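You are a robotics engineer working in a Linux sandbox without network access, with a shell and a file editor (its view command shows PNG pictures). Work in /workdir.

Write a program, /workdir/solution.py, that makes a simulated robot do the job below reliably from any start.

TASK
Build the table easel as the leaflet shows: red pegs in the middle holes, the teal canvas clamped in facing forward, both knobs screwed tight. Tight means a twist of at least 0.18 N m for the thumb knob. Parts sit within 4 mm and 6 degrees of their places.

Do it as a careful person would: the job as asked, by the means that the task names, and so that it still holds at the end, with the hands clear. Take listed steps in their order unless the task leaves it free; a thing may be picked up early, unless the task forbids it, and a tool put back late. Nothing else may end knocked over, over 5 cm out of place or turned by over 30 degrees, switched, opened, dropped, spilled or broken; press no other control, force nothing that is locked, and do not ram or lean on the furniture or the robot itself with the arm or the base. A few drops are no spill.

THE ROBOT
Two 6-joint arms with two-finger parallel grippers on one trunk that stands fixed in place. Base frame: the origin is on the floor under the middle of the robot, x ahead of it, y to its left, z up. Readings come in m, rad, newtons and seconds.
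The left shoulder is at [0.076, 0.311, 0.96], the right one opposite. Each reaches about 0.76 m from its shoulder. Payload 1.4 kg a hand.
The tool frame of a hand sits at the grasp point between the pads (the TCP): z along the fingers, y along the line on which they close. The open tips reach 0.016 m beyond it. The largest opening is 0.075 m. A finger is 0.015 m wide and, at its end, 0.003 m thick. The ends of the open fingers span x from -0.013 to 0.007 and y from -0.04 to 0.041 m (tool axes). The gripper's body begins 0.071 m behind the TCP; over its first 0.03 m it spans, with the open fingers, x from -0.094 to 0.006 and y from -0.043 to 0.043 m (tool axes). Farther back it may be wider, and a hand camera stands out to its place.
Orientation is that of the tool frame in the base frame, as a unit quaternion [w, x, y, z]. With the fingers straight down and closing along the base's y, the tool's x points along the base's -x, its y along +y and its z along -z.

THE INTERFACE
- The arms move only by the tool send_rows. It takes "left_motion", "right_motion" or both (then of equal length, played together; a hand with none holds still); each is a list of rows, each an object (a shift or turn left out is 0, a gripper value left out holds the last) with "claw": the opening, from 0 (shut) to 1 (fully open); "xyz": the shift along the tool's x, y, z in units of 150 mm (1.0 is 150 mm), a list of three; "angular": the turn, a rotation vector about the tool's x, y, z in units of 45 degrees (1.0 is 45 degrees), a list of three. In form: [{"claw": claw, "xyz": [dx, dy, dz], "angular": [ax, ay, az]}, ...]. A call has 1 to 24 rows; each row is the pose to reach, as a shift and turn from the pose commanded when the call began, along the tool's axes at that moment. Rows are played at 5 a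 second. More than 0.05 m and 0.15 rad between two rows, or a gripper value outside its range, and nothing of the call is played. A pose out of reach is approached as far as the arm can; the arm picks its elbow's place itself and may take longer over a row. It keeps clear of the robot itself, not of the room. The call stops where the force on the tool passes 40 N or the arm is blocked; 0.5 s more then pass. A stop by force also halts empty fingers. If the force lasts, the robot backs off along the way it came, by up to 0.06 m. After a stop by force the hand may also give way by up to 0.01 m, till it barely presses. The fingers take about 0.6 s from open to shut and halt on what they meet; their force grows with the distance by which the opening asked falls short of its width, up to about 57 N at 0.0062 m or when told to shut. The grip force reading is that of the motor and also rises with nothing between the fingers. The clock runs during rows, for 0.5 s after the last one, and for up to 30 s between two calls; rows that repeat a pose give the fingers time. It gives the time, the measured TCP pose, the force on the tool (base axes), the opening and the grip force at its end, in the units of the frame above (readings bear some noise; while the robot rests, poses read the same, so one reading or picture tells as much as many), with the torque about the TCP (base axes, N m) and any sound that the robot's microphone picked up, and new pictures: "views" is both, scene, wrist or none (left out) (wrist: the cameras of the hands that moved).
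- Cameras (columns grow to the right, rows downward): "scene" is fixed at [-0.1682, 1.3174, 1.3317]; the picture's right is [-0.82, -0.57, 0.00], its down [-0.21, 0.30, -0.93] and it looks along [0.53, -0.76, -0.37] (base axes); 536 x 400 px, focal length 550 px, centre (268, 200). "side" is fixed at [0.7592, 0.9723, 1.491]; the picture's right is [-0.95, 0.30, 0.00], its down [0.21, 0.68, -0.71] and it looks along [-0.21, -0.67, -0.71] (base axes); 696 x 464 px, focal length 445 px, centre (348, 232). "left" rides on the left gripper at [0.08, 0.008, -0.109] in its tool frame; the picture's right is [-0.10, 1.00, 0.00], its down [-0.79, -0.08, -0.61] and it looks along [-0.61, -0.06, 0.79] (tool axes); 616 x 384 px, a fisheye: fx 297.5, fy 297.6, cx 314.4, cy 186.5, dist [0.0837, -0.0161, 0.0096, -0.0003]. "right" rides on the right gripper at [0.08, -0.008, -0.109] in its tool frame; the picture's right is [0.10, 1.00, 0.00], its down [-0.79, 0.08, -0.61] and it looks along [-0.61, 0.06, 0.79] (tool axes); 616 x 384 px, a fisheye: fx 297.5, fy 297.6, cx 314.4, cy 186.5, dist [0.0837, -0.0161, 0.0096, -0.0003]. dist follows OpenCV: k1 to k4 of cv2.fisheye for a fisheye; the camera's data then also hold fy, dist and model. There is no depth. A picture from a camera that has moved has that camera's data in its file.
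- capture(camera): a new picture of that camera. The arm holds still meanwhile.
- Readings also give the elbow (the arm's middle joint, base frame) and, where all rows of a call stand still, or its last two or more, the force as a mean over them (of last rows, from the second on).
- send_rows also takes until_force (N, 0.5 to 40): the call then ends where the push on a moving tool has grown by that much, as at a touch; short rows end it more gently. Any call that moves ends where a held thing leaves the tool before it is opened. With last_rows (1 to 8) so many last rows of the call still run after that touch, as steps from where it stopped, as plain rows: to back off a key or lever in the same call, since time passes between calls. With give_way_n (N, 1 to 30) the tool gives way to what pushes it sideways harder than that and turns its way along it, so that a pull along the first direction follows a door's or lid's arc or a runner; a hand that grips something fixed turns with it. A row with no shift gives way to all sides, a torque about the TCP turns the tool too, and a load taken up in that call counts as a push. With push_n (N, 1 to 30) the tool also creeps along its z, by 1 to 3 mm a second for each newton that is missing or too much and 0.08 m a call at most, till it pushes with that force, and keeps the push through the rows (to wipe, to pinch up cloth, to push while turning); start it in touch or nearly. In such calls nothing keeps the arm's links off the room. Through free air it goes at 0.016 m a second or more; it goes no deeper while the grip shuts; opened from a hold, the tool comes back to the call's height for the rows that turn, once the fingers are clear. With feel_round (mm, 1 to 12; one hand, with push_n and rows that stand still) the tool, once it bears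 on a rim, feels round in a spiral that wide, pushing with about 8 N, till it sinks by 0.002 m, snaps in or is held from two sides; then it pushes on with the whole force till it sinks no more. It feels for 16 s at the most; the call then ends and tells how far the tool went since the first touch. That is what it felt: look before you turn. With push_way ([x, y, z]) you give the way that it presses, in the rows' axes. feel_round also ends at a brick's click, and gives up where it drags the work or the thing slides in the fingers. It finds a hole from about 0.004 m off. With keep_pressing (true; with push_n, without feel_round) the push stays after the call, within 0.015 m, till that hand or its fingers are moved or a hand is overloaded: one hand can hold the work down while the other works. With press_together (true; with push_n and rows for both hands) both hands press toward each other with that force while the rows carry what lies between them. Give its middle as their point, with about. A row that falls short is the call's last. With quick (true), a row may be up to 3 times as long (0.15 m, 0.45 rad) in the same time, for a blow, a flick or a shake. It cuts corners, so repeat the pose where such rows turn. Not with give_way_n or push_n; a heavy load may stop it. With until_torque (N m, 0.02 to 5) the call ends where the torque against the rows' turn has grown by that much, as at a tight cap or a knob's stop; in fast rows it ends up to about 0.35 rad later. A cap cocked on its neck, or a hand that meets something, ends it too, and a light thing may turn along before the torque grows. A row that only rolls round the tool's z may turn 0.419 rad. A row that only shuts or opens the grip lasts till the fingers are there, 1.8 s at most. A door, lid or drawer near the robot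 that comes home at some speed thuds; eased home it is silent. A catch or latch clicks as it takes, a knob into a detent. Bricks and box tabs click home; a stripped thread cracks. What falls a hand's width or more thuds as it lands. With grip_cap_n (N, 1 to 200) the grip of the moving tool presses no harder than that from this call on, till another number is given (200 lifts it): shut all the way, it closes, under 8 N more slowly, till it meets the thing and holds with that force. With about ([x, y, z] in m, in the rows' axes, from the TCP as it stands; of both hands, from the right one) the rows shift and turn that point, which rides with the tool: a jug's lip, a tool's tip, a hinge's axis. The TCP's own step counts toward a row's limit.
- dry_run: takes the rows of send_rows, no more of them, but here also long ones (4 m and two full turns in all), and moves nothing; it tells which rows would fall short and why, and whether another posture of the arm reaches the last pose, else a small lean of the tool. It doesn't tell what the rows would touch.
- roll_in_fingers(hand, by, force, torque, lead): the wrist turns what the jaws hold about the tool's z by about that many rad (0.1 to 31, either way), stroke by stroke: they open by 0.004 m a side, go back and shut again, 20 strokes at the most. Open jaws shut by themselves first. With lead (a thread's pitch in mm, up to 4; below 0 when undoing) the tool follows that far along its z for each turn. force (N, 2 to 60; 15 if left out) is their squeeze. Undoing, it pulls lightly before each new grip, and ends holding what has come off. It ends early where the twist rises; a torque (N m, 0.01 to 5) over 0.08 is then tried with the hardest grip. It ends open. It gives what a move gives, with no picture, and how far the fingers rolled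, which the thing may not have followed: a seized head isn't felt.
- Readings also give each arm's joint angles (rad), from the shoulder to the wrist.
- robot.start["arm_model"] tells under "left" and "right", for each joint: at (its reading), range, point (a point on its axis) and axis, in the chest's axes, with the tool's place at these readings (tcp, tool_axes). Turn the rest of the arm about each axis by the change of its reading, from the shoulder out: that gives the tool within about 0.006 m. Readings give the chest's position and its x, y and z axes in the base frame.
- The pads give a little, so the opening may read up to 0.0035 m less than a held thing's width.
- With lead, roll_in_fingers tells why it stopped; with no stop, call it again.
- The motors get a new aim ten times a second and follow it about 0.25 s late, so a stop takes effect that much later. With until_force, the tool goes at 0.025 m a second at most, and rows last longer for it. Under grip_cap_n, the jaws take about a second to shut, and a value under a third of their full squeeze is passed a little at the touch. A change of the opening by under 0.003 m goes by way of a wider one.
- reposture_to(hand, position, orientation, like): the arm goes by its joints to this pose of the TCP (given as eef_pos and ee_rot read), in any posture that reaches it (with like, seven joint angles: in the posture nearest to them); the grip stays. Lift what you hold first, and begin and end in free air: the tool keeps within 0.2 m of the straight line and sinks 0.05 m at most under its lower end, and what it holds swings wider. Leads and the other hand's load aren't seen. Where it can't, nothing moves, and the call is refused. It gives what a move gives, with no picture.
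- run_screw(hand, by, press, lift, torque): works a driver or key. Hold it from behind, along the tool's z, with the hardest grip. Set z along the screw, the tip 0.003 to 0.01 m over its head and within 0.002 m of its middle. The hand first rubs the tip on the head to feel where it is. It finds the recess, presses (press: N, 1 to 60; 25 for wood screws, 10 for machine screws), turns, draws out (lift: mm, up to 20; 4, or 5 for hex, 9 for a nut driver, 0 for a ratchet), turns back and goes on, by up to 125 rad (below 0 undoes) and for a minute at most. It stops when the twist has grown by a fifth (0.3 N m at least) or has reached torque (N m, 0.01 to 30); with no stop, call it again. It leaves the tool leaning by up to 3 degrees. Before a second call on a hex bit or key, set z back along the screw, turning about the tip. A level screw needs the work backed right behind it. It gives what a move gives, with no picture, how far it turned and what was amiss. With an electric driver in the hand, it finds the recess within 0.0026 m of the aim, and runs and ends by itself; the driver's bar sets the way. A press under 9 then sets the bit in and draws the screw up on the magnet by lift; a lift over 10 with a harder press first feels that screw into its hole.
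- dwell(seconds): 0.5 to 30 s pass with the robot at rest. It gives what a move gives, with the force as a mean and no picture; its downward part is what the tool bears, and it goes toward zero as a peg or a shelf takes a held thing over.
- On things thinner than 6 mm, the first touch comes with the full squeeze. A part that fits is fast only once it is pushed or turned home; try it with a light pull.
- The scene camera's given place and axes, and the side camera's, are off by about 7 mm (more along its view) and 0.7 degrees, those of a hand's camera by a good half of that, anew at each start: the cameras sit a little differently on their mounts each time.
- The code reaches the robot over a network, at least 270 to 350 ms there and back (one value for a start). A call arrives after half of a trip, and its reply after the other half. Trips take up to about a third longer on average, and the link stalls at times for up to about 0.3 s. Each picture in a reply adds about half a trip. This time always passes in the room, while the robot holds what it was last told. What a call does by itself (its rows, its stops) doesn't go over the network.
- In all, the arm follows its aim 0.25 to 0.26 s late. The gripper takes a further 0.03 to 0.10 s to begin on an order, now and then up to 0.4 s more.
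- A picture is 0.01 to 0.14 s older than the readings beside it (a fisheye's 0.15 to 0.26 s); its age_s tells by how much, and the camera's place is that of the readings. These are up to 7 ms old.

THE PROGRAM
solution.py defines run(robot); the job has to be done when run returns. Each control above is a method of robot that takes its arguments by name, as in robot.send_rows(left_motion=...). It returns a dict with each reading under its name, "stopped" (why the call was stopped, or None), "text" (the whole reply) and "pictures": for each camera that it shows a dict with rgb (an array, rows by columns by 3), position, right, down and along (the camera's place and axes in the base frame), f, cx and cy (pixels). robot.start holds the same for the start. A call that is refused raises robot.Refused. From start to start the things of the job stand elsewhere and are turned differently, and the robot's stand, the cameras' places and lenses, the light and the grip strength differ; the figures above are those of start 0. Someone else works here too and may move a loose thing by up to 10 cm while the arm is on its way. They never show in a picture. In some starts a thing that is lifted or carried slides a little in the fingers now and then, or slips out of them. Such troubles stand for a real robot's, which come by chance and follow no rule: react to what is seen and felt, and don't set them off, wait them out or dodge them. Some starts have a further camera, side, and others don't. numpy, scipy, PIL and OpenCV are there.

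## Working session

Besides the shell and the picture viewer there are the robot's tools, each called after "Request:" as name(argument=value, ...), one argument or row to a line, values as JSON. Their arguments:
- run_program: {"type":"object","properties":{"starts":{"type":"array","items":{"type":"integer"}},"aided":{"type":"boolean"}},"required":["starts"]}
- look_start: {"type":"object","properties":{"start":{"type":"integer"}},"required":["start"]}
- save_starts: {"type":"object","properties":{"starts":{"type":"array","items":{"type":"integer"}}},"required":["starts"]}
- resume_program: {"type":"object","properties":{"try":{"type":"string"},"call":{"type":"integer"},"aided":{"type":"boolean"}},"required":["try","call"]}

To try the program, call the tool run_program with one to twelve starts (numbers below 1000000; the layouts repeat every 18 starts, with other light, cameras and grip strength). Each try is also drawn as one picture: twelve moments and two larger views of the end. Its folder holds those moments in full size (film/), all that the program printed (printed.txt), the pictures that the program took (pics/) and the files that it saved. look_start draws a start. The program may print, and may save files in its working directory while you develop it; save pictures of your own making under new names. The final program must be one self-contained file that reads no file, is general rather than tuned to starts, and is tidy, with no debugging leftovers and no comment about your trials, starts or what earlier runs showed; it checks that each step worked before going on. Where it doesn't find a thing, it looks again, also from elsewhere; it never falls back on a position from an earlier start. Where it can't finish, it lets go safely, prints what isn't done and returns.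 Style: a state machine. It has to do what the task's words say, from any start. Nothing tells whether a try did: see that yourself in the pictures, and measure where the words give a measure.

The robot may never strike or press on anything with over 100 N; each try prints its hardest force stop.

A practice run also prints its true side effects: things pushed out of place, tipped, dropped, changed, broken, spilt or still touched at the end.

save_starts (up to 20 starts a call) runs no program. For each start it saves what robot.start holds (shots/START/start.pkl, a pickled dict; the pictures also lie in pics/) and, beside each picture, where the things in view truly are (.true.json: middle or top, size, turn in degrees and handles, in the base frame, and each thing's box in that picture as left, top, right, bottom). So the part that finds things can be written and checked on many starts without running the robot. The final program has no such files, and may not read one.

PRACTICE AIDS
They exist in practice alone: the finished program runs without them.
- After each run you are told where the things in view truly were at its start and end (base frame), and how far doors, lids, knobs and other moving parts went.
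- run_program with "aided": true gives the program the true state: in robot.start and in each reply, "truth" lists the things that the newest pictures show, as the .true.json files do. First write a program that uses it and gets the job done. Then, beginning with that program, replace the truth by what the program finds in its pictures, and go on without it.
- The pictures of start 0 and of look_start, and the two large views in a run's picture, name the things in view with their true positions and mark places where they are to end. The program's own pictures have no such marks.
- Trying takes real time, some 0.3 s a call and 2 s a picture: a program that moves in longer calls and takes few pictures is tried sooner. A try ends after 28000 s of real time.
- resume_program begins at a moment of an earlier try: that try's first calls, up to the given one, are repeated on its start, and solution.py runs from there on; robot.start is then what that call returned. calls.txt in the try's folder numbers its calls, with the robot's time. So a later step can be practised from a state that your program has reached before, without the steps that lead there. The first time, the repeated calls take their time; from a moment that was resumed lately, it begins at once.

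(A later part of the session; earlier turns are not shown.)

```bash
cd /workdir; cat src/h_plans.py src/i_stand.py
```

```text
from g_survey import *

# ---------------------------------------------------------------- where to take hold of the parts

TIP_REACH, TIP_HALF_WIDTH = 0.0154, 0.0065
LIFT = 0.04
HOVER = 0.018


class Grasp:
    """The tool's pose in a part's frame, the part's width there, and how unwelcome it is."""

    def __init__(self, T, width, cost):
        self.T, self.width, self.cost = T, width, cost


def grasps(point, closing, up, tilts, below, width, cost=0.0):
    """Grasps of a point from above, tilted about the closing line, with the fingertips reaching
    so far below the point."""
    found = []
    for tilt in rad(tilts):
        z = -up * np.cos(tilt) + np.cross(closing, up) * np.sin(tilt)
        ahead = min((below - TIP_HALF_WIDTH * abs(np.sin(tilt))) / np.cos(tilt), TIP_REACH)
        found += [Grasp(frame(point + z * (ahead - TIP_REACH), z, s * closing), width,
                        cost + 0.02 * tilt ** 2) for s in BOTH]
    return found


def edge_grasps(tilt, height):
    """Grasps of the canvas by the strips that stand out beside the uprights."""
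    found = []
    for side, s in itertools.product(BOTH, BOTH):
        z = vec(-side * np.cos(tilt), 0, -np.sin(tilt))
        tip = vec(side * (0.0635 + TIP_HALF_WIDTH * np.sin(tilt)), 0, height)
        found.append(Grasp(frame(tip - TIP_REACH * z, z, s * EY), 0.016, 0.03 * tilt))
    return found


def corner_grasps(x, tilt):
    """Grasps of a runner of the foot by the corner that stands out behind the back bar."""
    z = vec(0, -np.sin(tilt), -np.cos(tilt))
    return [Grasp(frame(vec(x, 0.0926, 0.027) - (TIP_REACH + 0.0035) * z, z, s * EX), 0.028, 0.3)
            for s in BOTH]


TILTS = (-52, -45, -35, -20, 0, 20, 35, 45, 52)
SOME_TILTS = (-45, -22, 0, 22, 45)
GRASPS = {
    "upright": [g for z in (0.07, 0.085, 0.105, 0.13)
                for g in grasps(vec(0, 0, z), EX, EY, (-45, -30, -15, 0, 15, 30), 0.005, 0.020,
                                2 * abs(z - 0.085))],
    "peg": (grasps(vec(0, 0, 0.009), EX, EY, (-52, -45, -35, -20, 0, 20, 35, 45, 52), 0.0065, 0.014)
            + grasps(vec(0, 0, 0.009), EX, EZ, (0, 15, 30, 45), 0.006, 0.014)),
    "ledge": [g for x in (-0.11, -0.095, -0.08, -0.04, 0, 0.04, 0.08, 0.095, 0.11)
              for g in grasps(vec(x, 0, 0.007), EY, EZ, TILTS, 0.0055, 0.058, abs(x))],
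    "canvas": [g for tilt in (0, 15, 30, 45, 60, 75, 90) for z in (0.06, 0.086)[tilt > 45:]
               for g in edge_grasps(rad(tilt), z)],
    "clamp": [g for x in (-0.055, -0.035, -0.015, 0, 0.015, 0.035, 0.055)
              for g in grasps(vec(x, 0, 0.010), EY, EZ, TILTS, 0.008, 0.048, 2 * abs(x))],
    "rail": [g for x in (0, 0.025, 0.05)
             for g in grasps(vec(x, 0, 0.006), EY, EZ, TILTS, 0.005, 0.022, 3 * x)],
    "knob": grasps(vec(0, 0, 0.012), EY, EZ, (0, 15, 25, 35, 45, 52), 0.007, 0.0275),
    "cup": grasps(vec(0, 0, 0.022), EY, EZ, (0, 20, 35, 45, 52), 0.006, 0.038),
    "foot": ([g for x in (-0.05, 0, 0.05)
              for g in grasps(vec(x, 0.0776, 0.02), EY, EZ, SOME_TILTS, 0.015, 0.030, abs(x) + 0.03)]
             + [g for x in (-0.099, 0.099) for y in (-0.088, 0.035)
                for g in grasps(vec(x, y, 0.02), EX, EZ, SOME_TILTS, 0.012, 0.028, 0.1)]
             + [g for x in (-0.099, 0.099) for tilt in (25, 38, 50) for g in corner_grasps(x, rad(tilt))]
             + [Grasp(BAR @ g.T, g.width, g.cost)
                for g in grasps(vec(0, 0, -0.015), EY, EZ, SOME_TILTS[1:-1], 0.02, 0.038)]),
}


def opening_for(width, room_each_side):
    return min(width + 2 * room_each_side, FULL_OPENING)


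def ease(spare):
    """What it is worth that the joints keep this far from their limits; below 0: not feasible."""
    return np.where(spare > 0.04, 0.3 + 0.7 * np.tanh(spare / 0.2), -1.0)


class Hold:
    """A way for an arm to hold a part: a grasp, the part's spin in it, and what it is worth."""

    def __init__(self, arm, grasp, spin, worth, skew=0.0):
        self.arm, self.grasp, self.spin, self.worth, self.skew = arm, grasp, spin, worth, skew
        self.T, self.gap = spin @ grasp.T, FAR

    def opening(self, room_each_side):
        return opening_for(self.grasp.width + 0.025 * abs(self.skew), room_each_side)


def reachable_holds(arm, kind, choices, path):
    """The holds, best first, with which the arm can follow this path of the part."""
    if not choices:
        return []
    tools = SPINS[kind] @ np.array([g.T for g in choices])[:, None]
    Q, spare = arm.solve(np.array(path)[:, None, None] @ tools)
    worth = ease(spare.min(0)) - 0.03 * (Q[0, ..., 4:] ** 2).sum(-1)
    holds = [Hold(arm, choices[i], SPINS[kind][j], worth[i, j] - choices[i].cost)
             for i, j in np.argwhere(worth > 0)]
    return sorted(holds, key=lambda hold: -hold.worth)


def skewed_holds(arm, kind, choices, T, skew):
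    """Holds with the jaws askew on a lying part, which turns into line as they shut."""
    holds, up = [], T[2, :3]
    for grasp in choices:
        spin = SPINS[kind][np.argmin((T @ SPINS[kind] @ grasp.T)[:, 2, 2]
                                     + np.abs((T @ SPINS[kind] @ grasp.T)[:, 2, 1]))]
        for spin in SPINS[kind] if len(SPINS[kind]) == 2 else [spin]:
            pivot = apply(spin @ grasp.T, 0.01 * EZ)
            spin = shift(*pivot) @ turn(up, skew) @ shift(*-pivot) @ spin
            worth = ease(arm.solve(np.array(pick_path(T)) @ spin @ grasp.T)[1].min())
            if worth > 0:
                holds.append(Hold(arm, grasp, spin, worth - grasp.cost - 0.8 * abs(skew), skew))
    return holds


def off(T, distance):
    """The pose of a part that is drawn back from T along its own z axis."""
    return T @ shift(0, 0, distance)


def pick_path(T):
    return [moved(T, z * EZ) for z in (0, 0.012, LIFT)]


def fit_path(place, seat):
    return [off(seat, d) for d in np.linspace(0, place.entry + HOVER, 3 + int(place.entry / 0.04))]


def fitting_tools(place, earlier):
    """The grasps that can be had from the table, each with the tool's poses in the foot's frame
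    at which it leaves the hand clear of the easel all the way in."""
    standing = shift(0, 0, TABLE_Z)
    easel = [(SHAPES["foot"], standing)] + [(SHAPES[p.kind], standing @ p.local) for p in earlier]
    found = []
    for grasp in GRASPS[place.kind]:
        tools, opening = SPINS[place.kind] @ grasp.T, opening_for(grasp.width, 0.007)
        lying = standing @ LYING[place.kind] @ shift(0, 0, 0.006 * (place.kind == "canvas"))
        if hand_gaps(lying @ tools, opening, [], True).max() < 0.003:
            continue
        for T in fit_path(place, standing @ place.local):
            tools = tools[hand_gaps(T @ tools, opening, easel) > 0.002] if len(tools) else tools
        found += [(grasp, place.local @ tool, off(place.local, place.entry + HOVER) @ tool)
                  for tool in tools[::1 + len(tools) // 7]]
    return found


def fitting_worth(arm, tools, feet):
    """For each pose of the foot, the worth of the best of these tools for the arm."""
    spare = np.minimum(*(arm.solve(feet[:, None] @ np.array([tool[k] for tool in tools]))[1] for k in (1, 2)))
    return (ease(spare) - [tool[0].cost for tool in tools]).max(1)


class Planner:
    """Chooses arms, grasps and spots on the table."""

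    def __init__(self, belief):
        self.belief = belief

    def clear_holds(self, holds, body, path, at_easel, per_grasp=2):
        """Those of the holds that keep the hand clear of all else along the part's path; each
        is charged for coming close."""
        rest = [(b.shape, b.pose) for b in self.belief.bodies
                if b is not body and b.parent is not body and not isinstance(b.parent, Arm)]
        found, groups = [], {}
        for hold in holds:
            groups.setdefault((hold.arm, hold.opening(0.007)), []).append(hold)
        for (arm, opening), group in groups.items():
            tips = lowest(jaws(round(opening * 1000)), path[0] @ np.array([hold.T for hold in group]))
            group = [hold for hold, z in zip(group, tips) if z > -0.0015]
            own = [(b.shape, path[0] @ inv(body.pose) @ b.pose) for b in self.belief.bodies
                   if b is body or b.parent is body]
            for T in path:
                if not group:
                    break
                Q = arm.solve(T @ np.array([hold.T for hold in group]))[0]
                gaps = Room(arm, opening, rest + own * (T is path[0])).gaps(Q, True)
                for hold, gap in zip(group, gaps):
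                    hold.gap = min(gap, hold.gap)
                group = [hold for hold in group if hold.gap > (0.0008 if at_easel else 0.003)]
            for hold in group:
                hold.worth -= 60 * max(0.0065 - hold.gap, 0)
            found += group
        return sorted(found, key=lambda hold: -hold.worth)

    def picks(self, body, T, choices=None, arms=None):
        """The ways to pick the body up, or to set it down, at the pose T."""
        path = pick_path(T)
        holds = [hold for arm in arms or self.belief.arms.values()
                 for hold in reachable_holds(arm, body.kind, choices or GRASPS[body.kind], path)]
        return self.clear_holds(holds, body, path, False)

    def skewed_picks(self, body, skews):
        holds = [hold for arm in self.belief.arms.values() for skew in skews for s in BOTH
                 for hold in skewed_holds(arm, body.kind, GRASPS[body.kind], body.pose, s * rad(skew))]
        return self.clear_holds(holds, body, pick_path(body.pose), False)

    def fittings(self, body, place, seat, choices=None, arms=None):
        """The ways to hold the body while it goes into its place."""
        path = fit_path(place, seat)
        choices = choices or GRASPS[body.kind]
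        holds = [hold for arm in arms or self.belief.arms.values()
                 for hold in reachable_holds(arm, body.kind, choices, path)]
        return self.clear_holds(holds, body, path, True)

    @staticmethod
    def pairs(picks, ends):
        """Picks that suit one of the holds at the other end, best first, with what both are worth."""
        best = {}
        for hold in ends[::-1]:
            best[hold.arm, hold.grasp] = hold
        found = [(min(pick.worth, best[pick.arm, pick.grasp].worth)
                  + 0.2 * (pick.worth + best[pick.arm, pick.grasp].worth), pick, best[pick.arm, pick.grasp])
                 for pick in picks if (pick.arm, pick.grasp) in best]
        return sorted(found, key=lambda item: -item[0])

    def free_spots(self, body, count=1500):
        """Poses at which the body would lie on the table with room all round, and that room."""
        random, table = self.belief.random, self.belief.table
        poses = np.tile(np.eye(4), (count, 1, 1))
        poses[:, :3, :3] = axis_turns(2, random.uniform(-np.pi, np.pi, count))
        poses[:, :3, 3] = random.uniform((0.22, -0.45, TABLE_Z), (0.72, 0.7, TABLE_Z), (count, 3))
        poses = poses @ LYING[body.kind]
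        corners = body.shape.corners @ poses[:, :3, :3].transpose(0, 2, 1) + poses[:, None, :3, 3]
        poses = poses[table.depth(corners).max(1) < -0.02]
        room = np.min([shape_gap(body.shape, poses, b.shape, b.pose, 0.05)
                       for b in self.belief.bodies if b is not body], axis=0)
        return poses[room > 0.015], room[room > 0.015]

    def reach_at(self, kind, spots, holds):
        """For each spot, the worth of the best of these holds there, by the arms' reach alone."""
        worth = np.full(len(spots), -1.0)
        best = {(hold.arm, hold.grasp): hold.worth for hold in holds[::-1]}
        for (arm, grasp), value in best.items():
            tools = SPINS[kind] @ grasp.T
            upright = (spots[0] @ tools)[:, 2]
            tools = tools[(np.abs(upright[:, 1]) < 0.1) & (upright[:, 2] < 0.1)]
            if len(tools):
                spare = arm.solve(spots[:, None] @ tools)[1].max(1)
                worth = np.maximum(worth, np.minimum(ease(spare) - grasp.cost, value))
        return worth

    def stopover(self, body, picks, fittings):
        """A pick and a spot on the table from which the body can be taken up for fitting."""
        spots, room = self.free_spots(body)
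        worth = np.minimum(self.reach_at(body.kind, spots, picks), self.reach_at(body.kind, spots, fittings))
        far = np.linalg.norm(spots[:, :3, 3] - body.pose[:3, 3], axis=1)
        found = []
        for k in np.argsort(-(worth + 4 * room - 0.1 * far))[:12]:
            there = self.picks(body, spots[k], list({hold.grasp: 0 for hold in picks + fittings}))
            before, after = self.pairs(picks, there), self.pairs(there, fittings)
            if before and after:
                found.append((min(before[0][0], after[0][0]) + 4 * room[k], before[0], spots[k]))
            if len(found) == 3:
                break
        return max(found, key=lambda item: item[0], default=None)

    def presses(self, body, point, way):
        """Poses, best first, in which an arm's shut fingertips can press on this point of the
        body and go that way, as (worth, arm, pose)."""
        rest = [(b.shape, b.pose) for b in self.belief.bodies if b is not body]
        tilt, yaw, roll = (a.ravel() for a in np.meshgrid(
            rad(np.arange(30, 76, 3)), rad(np.arange(-36, 37, 6)), rad(np.arange(-105, 106, 15))))
        found = []
        for arm in self.belief.arms.values():
            out = point - arm_base(arm.hand)
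            poses = np.tile(np.eye(4), (len(tilt), 1, 1))
            poses[:, :3, :3] = (axis_turns(2, np.arctan2(out[1], out[0]) + yaw) @ axis_turns(1, -tilt)
                                @ axis_turns(2, roll) @ TOOL_DOWN)
            tips = poses[:, :3, :3] @ jaws(0).corners[jaws(0).corners[:, 2] > 0].T
            low = np.exp(-(tips[:, 2] - tips[:, 2].min(1, keepdims=True)) / 0.001)
            poses[:, :3, 3] = point - np.einsum("nij,nj->ni", tips, low / low.sum(1, keepdims=True))
            spare = arm.solve(poses)[1]
            poses, spare = poses[spare > 0], spare[spare > 0]
            for offset in (0 * EZ, 0.035 * EZ, way / 2, way):
                if len(poses):
                    Q, room = arm.solve(poses + shift(*offset) - np.eye(4))
                    gaps = Room(arm, 0.0, rest).gaps(Q, True)
                    spare = np.minimum(np.minimum(spare, room), 30 * (gaps - 0.002))
                    poses, spare = poses[spare > 0], spare[spare > 0]
            found += [(worth, arm, T) for worth, T in zip(spare, poses)]
        return sorted(found, key=lambda item: -item[0])
from h_plans import *

# ---------------------------------------------------------------- where the easel should stand

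CELL = 0.0025
STAND_STEP, STAND_TURN = 0.015, rad(10)
FIXED = ("peg block", "canvas block", "canvas", "leaflet")


def clearance_map(bodies):
    """Over a grid on the table, the distance to the nearest of these bodies."""
    free = np.ones((480, 800), np.uint8)
    for body in bodies:
        for solid in body.shape.solids:
            cells = (apply(body.pose, solid.corners)[:, 1::-1] + vec(0.9, 0)) / CELL
            cv2.fillConvexPoly(free, cv2.convexHull(np.round(cells).astype(np.int32)), 0)
    return cv2.distanceTransform(free, cv2.DIST_L2, 5) * CELL


def clearance_at(grid, x, y):
    return grid[np.clip(np.round(x / CELL).astype(int), 0, len(grid) - 1),
                np.clip(np.round((y + 0.9) / CELL).astype(int), 0, grid.shape[1] - 1)]


RADII, YAWS = np.arange(0.24, 0.80, 0.02), np.arange(37) * STAND_TURN


def stands_before(arm):
    """Poses of the foot straight ahead of the arm, at each of the radii and yaws."""
    x, y, _ = arm_base(arm.hand)
    return np.array([flat(x + r, y, TABLE_Z, yaw) for r in RADII for yaw in YAWS])


def stand_index(arm, x, y, yaw):
    """Where among those radii and yaws a stand lies, as the arm sees it."""
    dx, dy = x - arm_base(arm.hand)[0], y - arm_base(arm.hand)[1]
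    return [(np.hypot(dx, dy) - RADII[0]) / 0.02, (yaw - np.arctan2(dy, dx)) % (2 * np.pi) / STAND_TURN]


class Reach:
    """How well the arms reach a place of the easel with these tools, wherever the easel stands."""

    def __init__(self, tools):
        self.tables = {arm: np.maximum(fitting_worth(arm, its, stands_before(arm)), -0.2).reshape(len(RADII), -1)
                       for arm, its in tools.items() if its}

    def at(self, x, y, yaw):
        return np.max([ndimage.map_coordinates(table, stand_index(arm, x, y, yaw), order=1, cval=-0.2)
                       for arm, table in self.tables.items()] + [np.full(np.shape(x), -0.2)], axis=0)


def can_hold(arm, easel, feet, tools, margin):
    """For each pose of the foot and each of these tools on it, whether the arm gets there with
    its links clear of the easel, which is given as (shape, pose on the foot)."""
    Q, spare = arm.solve(feet[:, None] @ tools)
    good = spare > 0.07 + 3 * margin
    T = feet[np.nonzero(good)[0]]
    balls = (link_balls(arm.links(Q[good])[1]) - T[:, None, :3, 3]) @ T[:, :3, :3]
    needed = LINK_RADIUS + TRAVEL_GAP + margin
    good[good] = np.all([shape.gap(apply(inv(local), balls), 2 * needed).min(1) > needed
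                         for shape, local in easel], axis=0)
    return good


def easel_parts(belief, foot):
    return [(b.shape, inv(foot.pose) @ b.pose) for b in belief.bodies if b is foot or b.parent is foot]


class Stands:
    """A lattice of poses of the easel on the table, with the cheapest way to slide it to each."""

    def __init__(self, belief, foot):
        (x, y), yaw = foot.pose[:2, 3], yaw_of(foot.pose)
        axes = [at + STAND_STEP * np.arange(min(round((low - at) / STAND_STEP), 0),
                                            max(round((high - at) / STAND_STEP), 0) + 1)
                for at, low, high in ((x, 0.30, 0.62), (y, -0.1, 0.55))]
        self.x, self.y, self.yaw = np.meshgrid(*axes, yaw + np.arange(36) * STAND_TURN, indexing="ij")
        self.start = np.argmin(np.hypot(self.x - x, self.y - y) + np.abs(self.yaw - yaw))
        self.easel = easel_parts(belief, foot)
        points = np.vstack([apply(local, shape.probes) for shape, local in self.easel])[:, :2]
        self.points = points[np.unique(np.round(points / 0.012), axis=0, return_index=True)[1]]
        self.others = [b for b in belief.bodies if b is not foot and b.parent is None]
        fixed, loose = (self.clearance([b for b in self.others if (b.kind in FIXED) == which],
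                                       self.x, self.y, self.yaw) for which in (True, False))
        ends = self.placed(oblong(0.226, 0.205, 0)[:, :2], self.x, self.y, self.yaw)
        self.overhang = belief.table.depth(np.stack([*ends, np.full(ends[0].shape, TABLE_Z)], -1)).max(-1)
        self.room = np.minimum(fixed, loose)
        toll = (1 + 6 * np.clip(1 - self.room / 0.025, 0, 1) ** 2 + 40 * (loose < 0.005)
                + 60 * np.maximum(self.overhang, 0))
        allowed = ((fixed > min(0.008, fixed.flat[self.start] - 0.003))
                   & (self.overhang < max(0.04, self.overhang.flat[self.start] + 0.005)))
        holds = self.holds(belief.arms.values())
        self.cost, self.before = dijkstra(self.graph(toll + 3 / (1 + holds.sum(-1)), allowed, holds),
                                          indices=self.start, return_predecessors=True)

    @staticmethod
    def placed(points, x, y, yaw):
        cos, sin = np.cos(yaw)[..., None], np.sin(yaw)[..., None]
        return (x[..., None] + cos * points[:, 0] - sin * points[:, 1],
                y[..., None] + sin * points[:, 0] + cos * points[:, 1])

    def clearance(self, bodies, x, y, yaw):
        grid = clearance_map(bodies)
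        return np.array([clearance_at(grid, *self.placed(self.points, *row)).min(-1)
                         for row in zip(x, y, yaw)])

    def holds(self, arms):
        """For each stand, which of the holds on the foot an arm can have there."""
        standing = shift(0, 0, TABLE_Z)
        easel = [(shape, standing @ local) for shape, local in self.easel]
        tools = np.array([g.T for g in GRASPS["foot"] if hand_gaps(
            np.array(pick_path(standing)) @ g.T, opening_for(g.width, 0.007), easel, True).min() > 0.003])
        free = clearance_at(clearance_map([b for b in self.others if b.kind in FIXED]),
                            *self.placed(tools[:, :2, 3], self.x, self.y, self.yaw)) > 0.04
        holds = []
        for arm in arms:
            table = can_hold(arm, self.easel, stands_before(arm), tools, 0.008)
            r, yaw = np.round(stand_index(arm, self.x, self.y, self.yaw)).astype(int)
            holds.append(table[np.clip(r, 0, len(RADII) - 1) * len(YAWS) + yaw] & free)
        return np.concatenate(holds, -1)

    def graph(self, toll, allowed, holds):
        index = np.arange(toll.size).reshape(toll.shape)
        holds = np.packbits(holds, -1).reshape(toll.size, -1)
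        holds[self.start] = 255
        edges = []
        for step in itertools.product((-1, 0, 1), repeat=3):
            a, b = index.ravel(), np.roll(index, step, (0, 1, 2)).ravel()
            length = np.hypot(np.hypot(self.x.flat[a] - self.x.flat[b], self.y.flat[a] - self.y.flat[b]),
                              0.12 * STAND_TURN * step[2])
            use = allowed.flat[a] & allowed.flat[b] & (length < 0.05) & (a != b) & (holds[a] & holds[b]).any(1)
            edges.append((a[use], b[use], (length * (toll.flat[a] + toll.flat[b]) / 2)[use]))
        a, b, cost = map(np.concatenate, zip(*edges))
        return sparse.csr_matrix((cost, (a, b)), (toll.size,) * 2)

    def best(self, reaches, shunned):
        """The way to the stand that suits the longest run of the places to come; the first of
        them it has to suit. Stands near the shunned poses are left out."""
        x, y, yaw = self.x.ravel(), self.y.ravel(), self.yaw.ravel()
        worth = np.array([reach.at(x, y, yaw) for reach in reaches])
        run = np.cumprod(np.clip(worth / 0.55, 0, 1), axis=0)
        merit = (3 * run[0] + 0.6 * (run * worth).sum(0) - 0.5 * self.cost - 1.2 * np.abs(y - 0.15)
                 - 50 * np.maximum(self.overhang.ravel() + 0.005, 0)
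                 - 40 * np.maximum(0.02 - self.room.ravel(), 0))
        merit[(worth[0] < 0.3) | (self.overhang.ravel() > 0.02)] = -np.inf
        for T in shunned:
            merit[(np.hypot(x - T[0, 3], y - T[1, 3]) < 0.03) & (np.abs(wrap(yaw - yaw_of(T))) < 0.2)] = -np.inf
        nodes = [int(np.argmax(merit))]
        if not np.isfinite(merit[nodes[0]]):
            raise Trouble("there is no stand for the easel that the arms can work at")
        while nodes[0] != self.start:
            nodes.insert(0, self.before[nodes[0]])
        way = np.column_stack([x[nodes], y[nodes], np.unwrap(yaw[nodes])])
        way[1:-1] = (way[:-2] + 2 * way[1:-1] + way[2:]) / 4
        return way

    def in_the_way(self, way):
        """The loose parts that the easel would run into."""
        return [body for body in self.others if body.kind not in FIXED
                and self.clearance([body], *way[1:, None].transpose(2, 0, 1)).min() < 0.004]


def sliding_hold(planner, foot, path):
    """The hold on the foot that takes it farthest along the path, and how many poses that is."""
    rest = [(b.shape, b.pose) for b in planner.belief.bodies if b is not foot and b.parent is not foot]
    easel, path, found = easel_parts(planner.belief, foot), np.array(path), []
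    for hold in planner.picks(foot, foot.pose):
        gaps = Room(hold.arm, hold.opening(0.007), rest).gaps(hold.arm.solve(path @ hold.T)[0], True)
        good = can_hold(hold.arm, easel, path, hold.T[None], 0.0)[:, 0] & (gaps > 0.008)
        count = int(np.cumprod(good[1:]).sum()) + 1
        if count > 1:
            found.append((count * (1 + (count == len(path))) + 4 * hold.worth, hold, count))
    if not found:
        raise Trouble("no arm can slide the easel from where it stands")
    return max(found, key=lambda item: item[0])[1:]
```

```bash
cd /workdir; cat src/j_hands.py src/k_fitting.py src/l_screwing.py
```

```text
from i_stand import *

# ---------------------------------------------------------------- handling parts

ON_TABLE = vec(0.002, 0.002, 2e-4, 1e-3, 1e-3, 0.02)
IN_HAND = vec(0.0015, 0.0005, 0.0015, 0.012, 0.03, 0.012)
BUMPED = vec(0.001, 0.001, 0, 0, 0, 0.008)


def laid_flat(body, T):
    """The pose nearest to T in which the body lies on the table."""
    lying = LYING[body.kind]
    options = [T @ spin @ inv(lying) for spin in SPINS[body.kind]]
    best = max(options, key=lambda option: option[2, 2])
    level = turn(EZ, np.arctan2(best[1, 0] - best[0, 1], best[0, 0] + best[1, 1])) @ lying
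    offset = apply(T, body.shape.middle) - apply(level, body.shape.middle)
    return moved(level, vec(offset[0], offset[1], TABLE_Z))


class Hands(Driver):
    """Looks at parts, picks them up, sets them down and fits them."""

    def look(self, arm, needed=None):
        """Take a picture and learn from it where the things near the camera are."""
        view, belief = self.picture(arm), self.belief
        eye = belief.camera(view)[:3, 3]
        near = [b for b in belief.bodies if b is needed or norm(b.middle - eye) < 0.25 + 2 * b.shape.radius]
        fits = belief.observe(view, sorted(near, key=lambda b: (b.kind != "foot", -b.shape.radius)))
        self.seen(arm, view, fits)
        if needed and fits[needed].quality < 0.3:
            raise Trouble(f"the {needed.kind} is not where it was")
        return fits

    def seen(self, arm, view, fits):
        pass

    def park(self, arm):
        if joint_way(arm.q, parked(arm)) > 0.03:
            self.travel(arm, parked(arm))

    def go(self, arm, T, **options):
        """Travel to a pose of the tool; the other arm makes way if it has to."""
        q = arm.solve(T)[0]
        alone = Room(arm, FULL_OPENING, [], other=self.other(arm))
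        if alone.gaps(np.linspace(arm.q, q, 12), True).min() < FAR:
            self.park(self.other(arm))
        self.travel(arm, q, **options)

    def withdraw(self, arm):
        """Take the empty hand straight away from the things between and beside its fingers."""
        T, room, best = arm.tool(), self.room(arm), None
        x, z = T[:3, 0], T[:3, 2]
        for way in (EZ, EZ - z, -z, x - z, -x - z, x, -x, 0.4 * x - z, -0.4 * x - z):
            for length in (0.03, 0.05):
                goal = moved(T, unit(way) * length)
                Q, spare = arm.solve(np.array([blend(T, goal, s) for s in np.linspace(0, 1, 8)]))
                gaps = room.gaps(Q, True)
                worth = (min(room.gaps(Q[-1])[0], 0.02) + 3 * min(gaps.min() - min(gaps[0], 0.004), 0)
                         + 0.1 * min(spare.min() - 0.03, 0) - 0.05 * length)
                if best is None or worth > best[0]:
                    best = worth, goal
        self.line(arm, best[1], 0.05)

    def widest_opening(self, hold, T):
        """How far the jaws may open for a grasp with the tool at T."""
        q = hold.arm.solve(T)[0]
        options = [hold.opening(side) for side in (0.013, 0.010, 0.007)]
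        gaps = [min(self.room(hold.arm, opening=o).gaps(q, True)[0], 0.008) for o in options]
        return options[np.argmax(gaps)]

    def grip(self, body, hold):
        """Take hold of a body where it is."""
        arm, belief = hold.arm, self.belief
        belief.loosen(body, ON_TABLE * vec(1, 1, 0, 0, 0, 1))
        self.go(arm, moved(body.pose @ hold.T, LIFT * EZ), opening=self.widest_opening(hold, body.pose @ hold.T))
        self.look(arm, body)
        self.hover(arm, moved(body.pose @ hold.T, 0.018 * EZ))
        self.look(arm, body)
        for _ in range(3):
            self.glide(arm, body.pose @ hold.T, 0.004)
            if apart(arm.tool(), body.pose @ hold.T)[0] < 0.002:
                break
        self.jaws_to(arm, 0.0)
        print("  grip miss", delta(body.pose @ hold.T, arm.tool()), "opening", arm.opening)
        if not -0.004 < arm.opening - hold.grasp.width < 0.002:
            raise Trouble(f"the jaws shut to {arm.opening * 1000:.0f} mm on the {body.kind}")
        slid = (inv(body.pose @ hold.T) @ arm.tool())[:3, 3] * vec(1, 0, 1)
        belief.put(body, arm, arm.tool() @ inv(hold.grasp.T @ shift(*slid)), np.zeros(6))
        belief.loosen(body, IN_HAND, arm.tool())

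    def pick(self, body, hold):
        self.grip(body, hold)
        before = body.local
        self.line(hold.arm, moved(hold.arm.tool(), LIFT * EZ))
        self.look(hold.arm)
        print("  in hand change", delta(before, body.local))

    def as_held(self, body):
        """The grasp in which the body now truly sits."""
        return [Grasp(inv(body.local), body.parent.opening + 0.001, 0.0)]

    def let_go(self, body, parent, T, doubt):
        arm = body.parent
        self.relax(arm)
        self.jaws_to(arm, opening_for(arm.opening, 0.007))
        self.belief.put(body, parent, T, doubt)
        arm.bias = np.zeros(6)
        self.withdraw(arm)

    def set_down(self, body, spot):
        arm = body.parent
        holds = self.planner.picks(body, spot, self.as_held(body), [arm])
        if not holds:
            raise Trouble(f"the {body.kind} cannot be set down as it is held")
        T = spot @ holds[0].T
        self.go(arm, moved(T, 0.03 * EZ), speed=0.15)
        self.look(arm)
        self.hover(arm, moved(T, 0.008 * EZ))
        self.glide(arm, moved(T, -0.002 * EZ))
        self.let_go(body, None, laid_flat(body, body.pose), ON_TABLE)
        self.look(arm)

    def watch(self, arm, points, bodies, lines):
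        """Bring the arm's camera to a good look at two bodies, clear of the other arm's way."""
        other = self.other(arm)
        room = self.room(arm)
        room.obstacles += [(shape, T) for T in lines for shape in (jaws(40), PALM, CAMERA)]
        held = self.belief.held(other)
        room.obstacles += [(held.shape, T @ held.local) for T in lines]
        for q in best_vantages(self.belief, arm, other, points, bodies, room)[:4]:
            try:
                self.travel(arm, q, opening=FULL_OPENING)
                return True
            except Trouble:
                pass
        return False

    def drag(self, body, arm, T, way):
        """Press the shut fingertips on the body, with the tool at T, and draw it along the table."""
        touch = inv(body.pose) @ T
        self.go(arm, moved(T, 0.035 * EZ), opening=0.0)
        self.look(arm)
        T = body.pose @ touch
        self.hover(arm, moved(T, 0.008 * EZ))
        self.glide(arm, moved(T, -0.002 * EZ))
        Q = self.straight(arm, T, moved(T, way), 3 + int(norm(way) / 0.003))
        lead = give(arm, Q, -4 * EZ + 2 * unit(way), TIP_REACH * EZ)
        self.play(arm, (Q + lead)[[0, 0, *range(len(Q)), -1]])
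        print("  dragged", (arm.tool()[:3, 3] - T[:3, 3]) * 1e3, way * 1e3, arm.force)
        self.relax(arm)
        self.line(arm, moved(arm.tool(), 0.035 * EZ))

    def slide(self, foot, hold, path):
        """Take hold of the easel's foot and slide it along the table through these poses."""
        arm = hold.arm
        self.park(self.other(arm))
        self.grip(foot, hold)
        for T in path[1:] + path[-1:]:
            self.follow(arm, self.straight(arm, arm.tool(arm.aim), T @ hold.T, 4), 0.06)
            arm.bias = arm.bias + 0.7 * np.clip(arm.aim - arm.q, -0.04, 0.04)
            print("  slid", delta(T, foot.pose), arm.bias * 1e3)
            if apart(T, foot.pose)[0] > 0.013:
                break
        self.let_go(foot, None, laid_flat(foot, foot.pose), ON_TABLE * vec(2, 2, 1, 1, 1, 2))
        self.look(arm)
        print("  easel at", delta(path[-1], foot.pose))
from j_hands import *

# ---------------------------------------------------------------- fitting a part into its place

GAP = 0.006
THREADED = ("ledge", "clamp", "rail")
# Where to try next, beside the aim, when a part comes down on a rim.
PECKS = [vec(0, 0, 0)] * 2 + [r * vec(np.cos(a), np.sin(a), 0) for r, first in ((0.002, 0), (0.0035, 30))
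                              for a in rad(first + vec(0, 180, 60, 240, 120, 300))]


class Fitting:
    """A held part on its way into its place. Its depth is how far it still has to go."""

    def __init__(self, hands, body, place):
        self.hands, self.belief, self.body, self.place = hands, hands.belief, body, place
        self.arm, self.foot, self.watcher = body.parent, hands.belief.all("foot")[0], None
        holds = hands.planner.fittings(body, place, self.foot.pose @ place.local, hands.as_held(body), [self.arm])
        if not holds:
            raise Trouble(f"the {body.kind} cannot go into its place as it is held")
        self.spin, self.beside, self.entered = holds[0].spin, np.zeros(3), False
        self.uprights = sorted((b for b in self.belief.all("upright") if b.parent is self.foot),
                               key=lambda b: abs(b.local[0, 3] - place.local[0, 3]))

    def part_at(self, depth):
        """The part's pose at this depth, following the uprights as they truly stand."""
        T = self.foot.pose @ off(self.place.local, depth)
        if self.body.kind in THREADED + ("peg", "knob"):
            errors = []
            for upright in self.uprights[:1 + (self.body.kind in THREADED)]:
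                ideal = self.foot.pose @ BAR @ shift(np.sign(upright.local[0, 3]) * POST_X, 0, -MORTISE_DEPTH)
                level = min(apply(inv(ideal), T[:3, 3])[2], STUD_END) * EZ
                errors.append(apply(upright.pose, level) - apply(ideal, level))
            T = moved(T, np.mean(errors, axis=0))
        return T @ self.spin

    def tool_at(self, depth):
        return moved(self.part_at(depth), self.axes() @ self.beside) @ inv(self.body.local)

    def axes(self):
        return (self.foot.pose @ self.place.local)[:3, :3]

    def depth(self):
        return (inv(self.part_at(0)) @ self.body.pose)[2, 3]

    def tips(self):
        """The points of the part that meet the easel first."""
        if self.body.kind in THREADED:
            return [apply(inv(self.place.local @ self.spin) @ BAR, (s * POST_X, 0, 0)) * vec(1, 1, 0) for s in BOTH]
        return [vec(0, 0, -0.02 * (self.body.kind == "peg"))]

    def misses(self):
        """How far those points are beside their way, along the place's axes."""
        tips = self.tips()
        return (apply(self.body.pose, tips) - apply(self.part_at(self.depth()), tips)) @ self.axes() * vec(1, 1, 0)

    def yield_to_place(self):
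        """Once the part is in, the easel guides it better than the pictures do."""
        if self.entered:
            self.beside = np.clip(self.misses().mean(0), -0.004, 0.004)

    def look(self):
        return [self.hands.look(arm)[self.body] for arm in (self.arm, self.watcher) if arm]

    def approach(self):
        self.hands.go(self.arm, self.tool_at(self.place.entry + HOVER), speed=0.12)
        self.belief.loosen(self.body, IN_HAND / 2, self.arm.tool())
        self.hands.look(self.arm)
        self.get_watched()

    def get_watched(self):
        entry, other = self.place.entry, self.hands.other(self.arm)
        mate = self.uprights[0] if self.body.kind != "upright" else self.foot
        if self.hands.watch(other, apply(self.part_at(entry), self.tips()), [self.body, mate],
                            [self.tool_at(d) for d in (0, entry / 2, entry)]):
            self.watcher = other
            self.hands.look(other)

    def line_up(self):
        for _ in range(3):
            self.hands.hover(self.arm, self.tool_at(self.place.entry + GAP))
            self.look()
            print("lined", delta(self.part_at(self.place.entry), self.body.pose), "bias", self.arm.bias * 1e3)
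            miss = np.linalg.norm(self.misses() - self.beside, axis=1).max()
            if miss < 0.0018 and abs(self.depth() - self.place.entry - GAP) < 0.003:
                return

    def advance(self, goal, force=0.0, stride=0.005, patience=3):
        """Work the part in to this depth in short pushes, so that the soft wrist cannot cant it;
        shake harder while it sticks. Tells whether it got there."""
        stalls, least = 0, stride
        while stalls < patience:
            before = self.depth()
            aim = max(before - stride, goal - 0.002)
            push = -force * self.part_at(0)[:3, 2], apply(self.body.local, np.mean(self.tips(), axis=0))
            self.hands.glide(self.arm, self.tool_at(aim), 0.003, 1.4 + 0.5 * stalls, push)
            print(" adv %.1f" % (aim * 1e3), delta(self.part_at(0), self.body.pose))
            if self.depth() < goal + 0.0005:
                return True
            stalls = stalls + 1 if before - self.depth() < 0.0012 else 0
            stride = min(stride * 1.6, 0.02) if self.depth() < aim + 0.002 else least
        return False

    def recheck(self):
        self.belief.loosen(self.foot, BUMPED)
        self.belief.loosen(self.body, IN_HAND * 0.7, self.arm.tool())
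        self.look()
        self.yield_to_place()
        print("seen", delta(self.part_at(0), self.body.pose), tr(self.hands.robot.last, self.body.kind))

    def enter(self, bite):
        entry = self.place.entry
        for count, beside in enumerate(PECKS):
            self.beside = beside.copy()
            if count % 4 == 1:
                self.get_watched()
            self.line_up()
            self.hands.glide(self.arm, self.tool_at(entry - 0.003), 0.002)
            print(" in", count, delta(self.part_at(0), self.body.pose))
            self.advance(entry - bite, 0.0, 0.004, 2)
            if self.depth() < entry - bite + 0.002:
                self.recheck()
            if self.depth() < entry - bite + 0.002:
                self.entered = True
                self.yield_to_place()
                say("  entered", self.body.kind, count, self.beside[:2] * 1e3)
                return
            self.hands.glide(self.arm, self.tool_at(entry + GAP), 0.003)
            self.belief.loosen(self.foot, BUMPED)
            self.belief.loosen(self.body, IN_HAND * 0.7, self.arm.tool())
        raise Trouble(f"the {self.body.kind} does not enter")

    def release(self):
        hands, body, arm = self.hands, self.body, self.arm
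        depth = max(self.depth(), 0.0)
        hands.relax(arm)
        hands.jaws_to(arm, opening_for(arm.opening, 0.007))
        self.belief.put(body, self.foot, self.part_at(depth / 2), np.zeros(6))
        self.belief.loosen(body, (0.001, 0.001, 0.0015 + depth / 2, 0.015, 0.015, 0.01), body.pose)
        self.belief.loosen(self.foot, BUMPED)
        arm.bias = np.zeros(6)
        self.look()
        print("released", delta(self.part_at(0), body.pose), tr(hands.robot.last, body.kind), tr(hands.robot.last, "foot"))
from k_fitting import *

# ---------------------------------------------------------------- screwing a knob on

ROLLS = rad(np.arange(0, 720, 6))
KNOB_OPENING = 0.042
TWIST = 0.25


class Stroke:
    """A turn of the hand about a knob's axis, clockwise from the first angle to the last."""

    def __init__(self, arm, tool, first, last):
        self.arm, self.tool, self.first, self.last = arm, tool, first, last
        sweep = norm(apply(tool, WRIST_IN_TOOL)[:2])
        self.worth = min(last - first, 3.2) - 6 * sweep

    def poses(self, axis, first, last):
        angles = np.linspace(first, last, 3 + int(abs(last - first) / 0.15))
        return np.array([axis @ turn(EZ, -a) @ self.tool for a in angles])


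def longest_stroke(room, axes, tool):
    """The longest turn that the arm can make with this tool pose on a knob at each of these poses."""
    spins, good = np.array([turn(EZ, -a) for a in ROLLS[:len(ROLLS) // 2]]), True
    for axis in axes:
        Q, spare = room.arm.solve(axis @ spins @ tool)
        good = good & (spare > 0.08)
        if good.any():
            good[good] = room.gaps(Q[good]) > 0.002
    runs, count = ndimage.label(np.tile(good, 2))
    run = ROLLS[runs == 1 + np.argmax(np.bincount(runs)[1:])] if count else np.zeros(1)
    return Stroke(room.arm, tool, run[0], run[-1])
```

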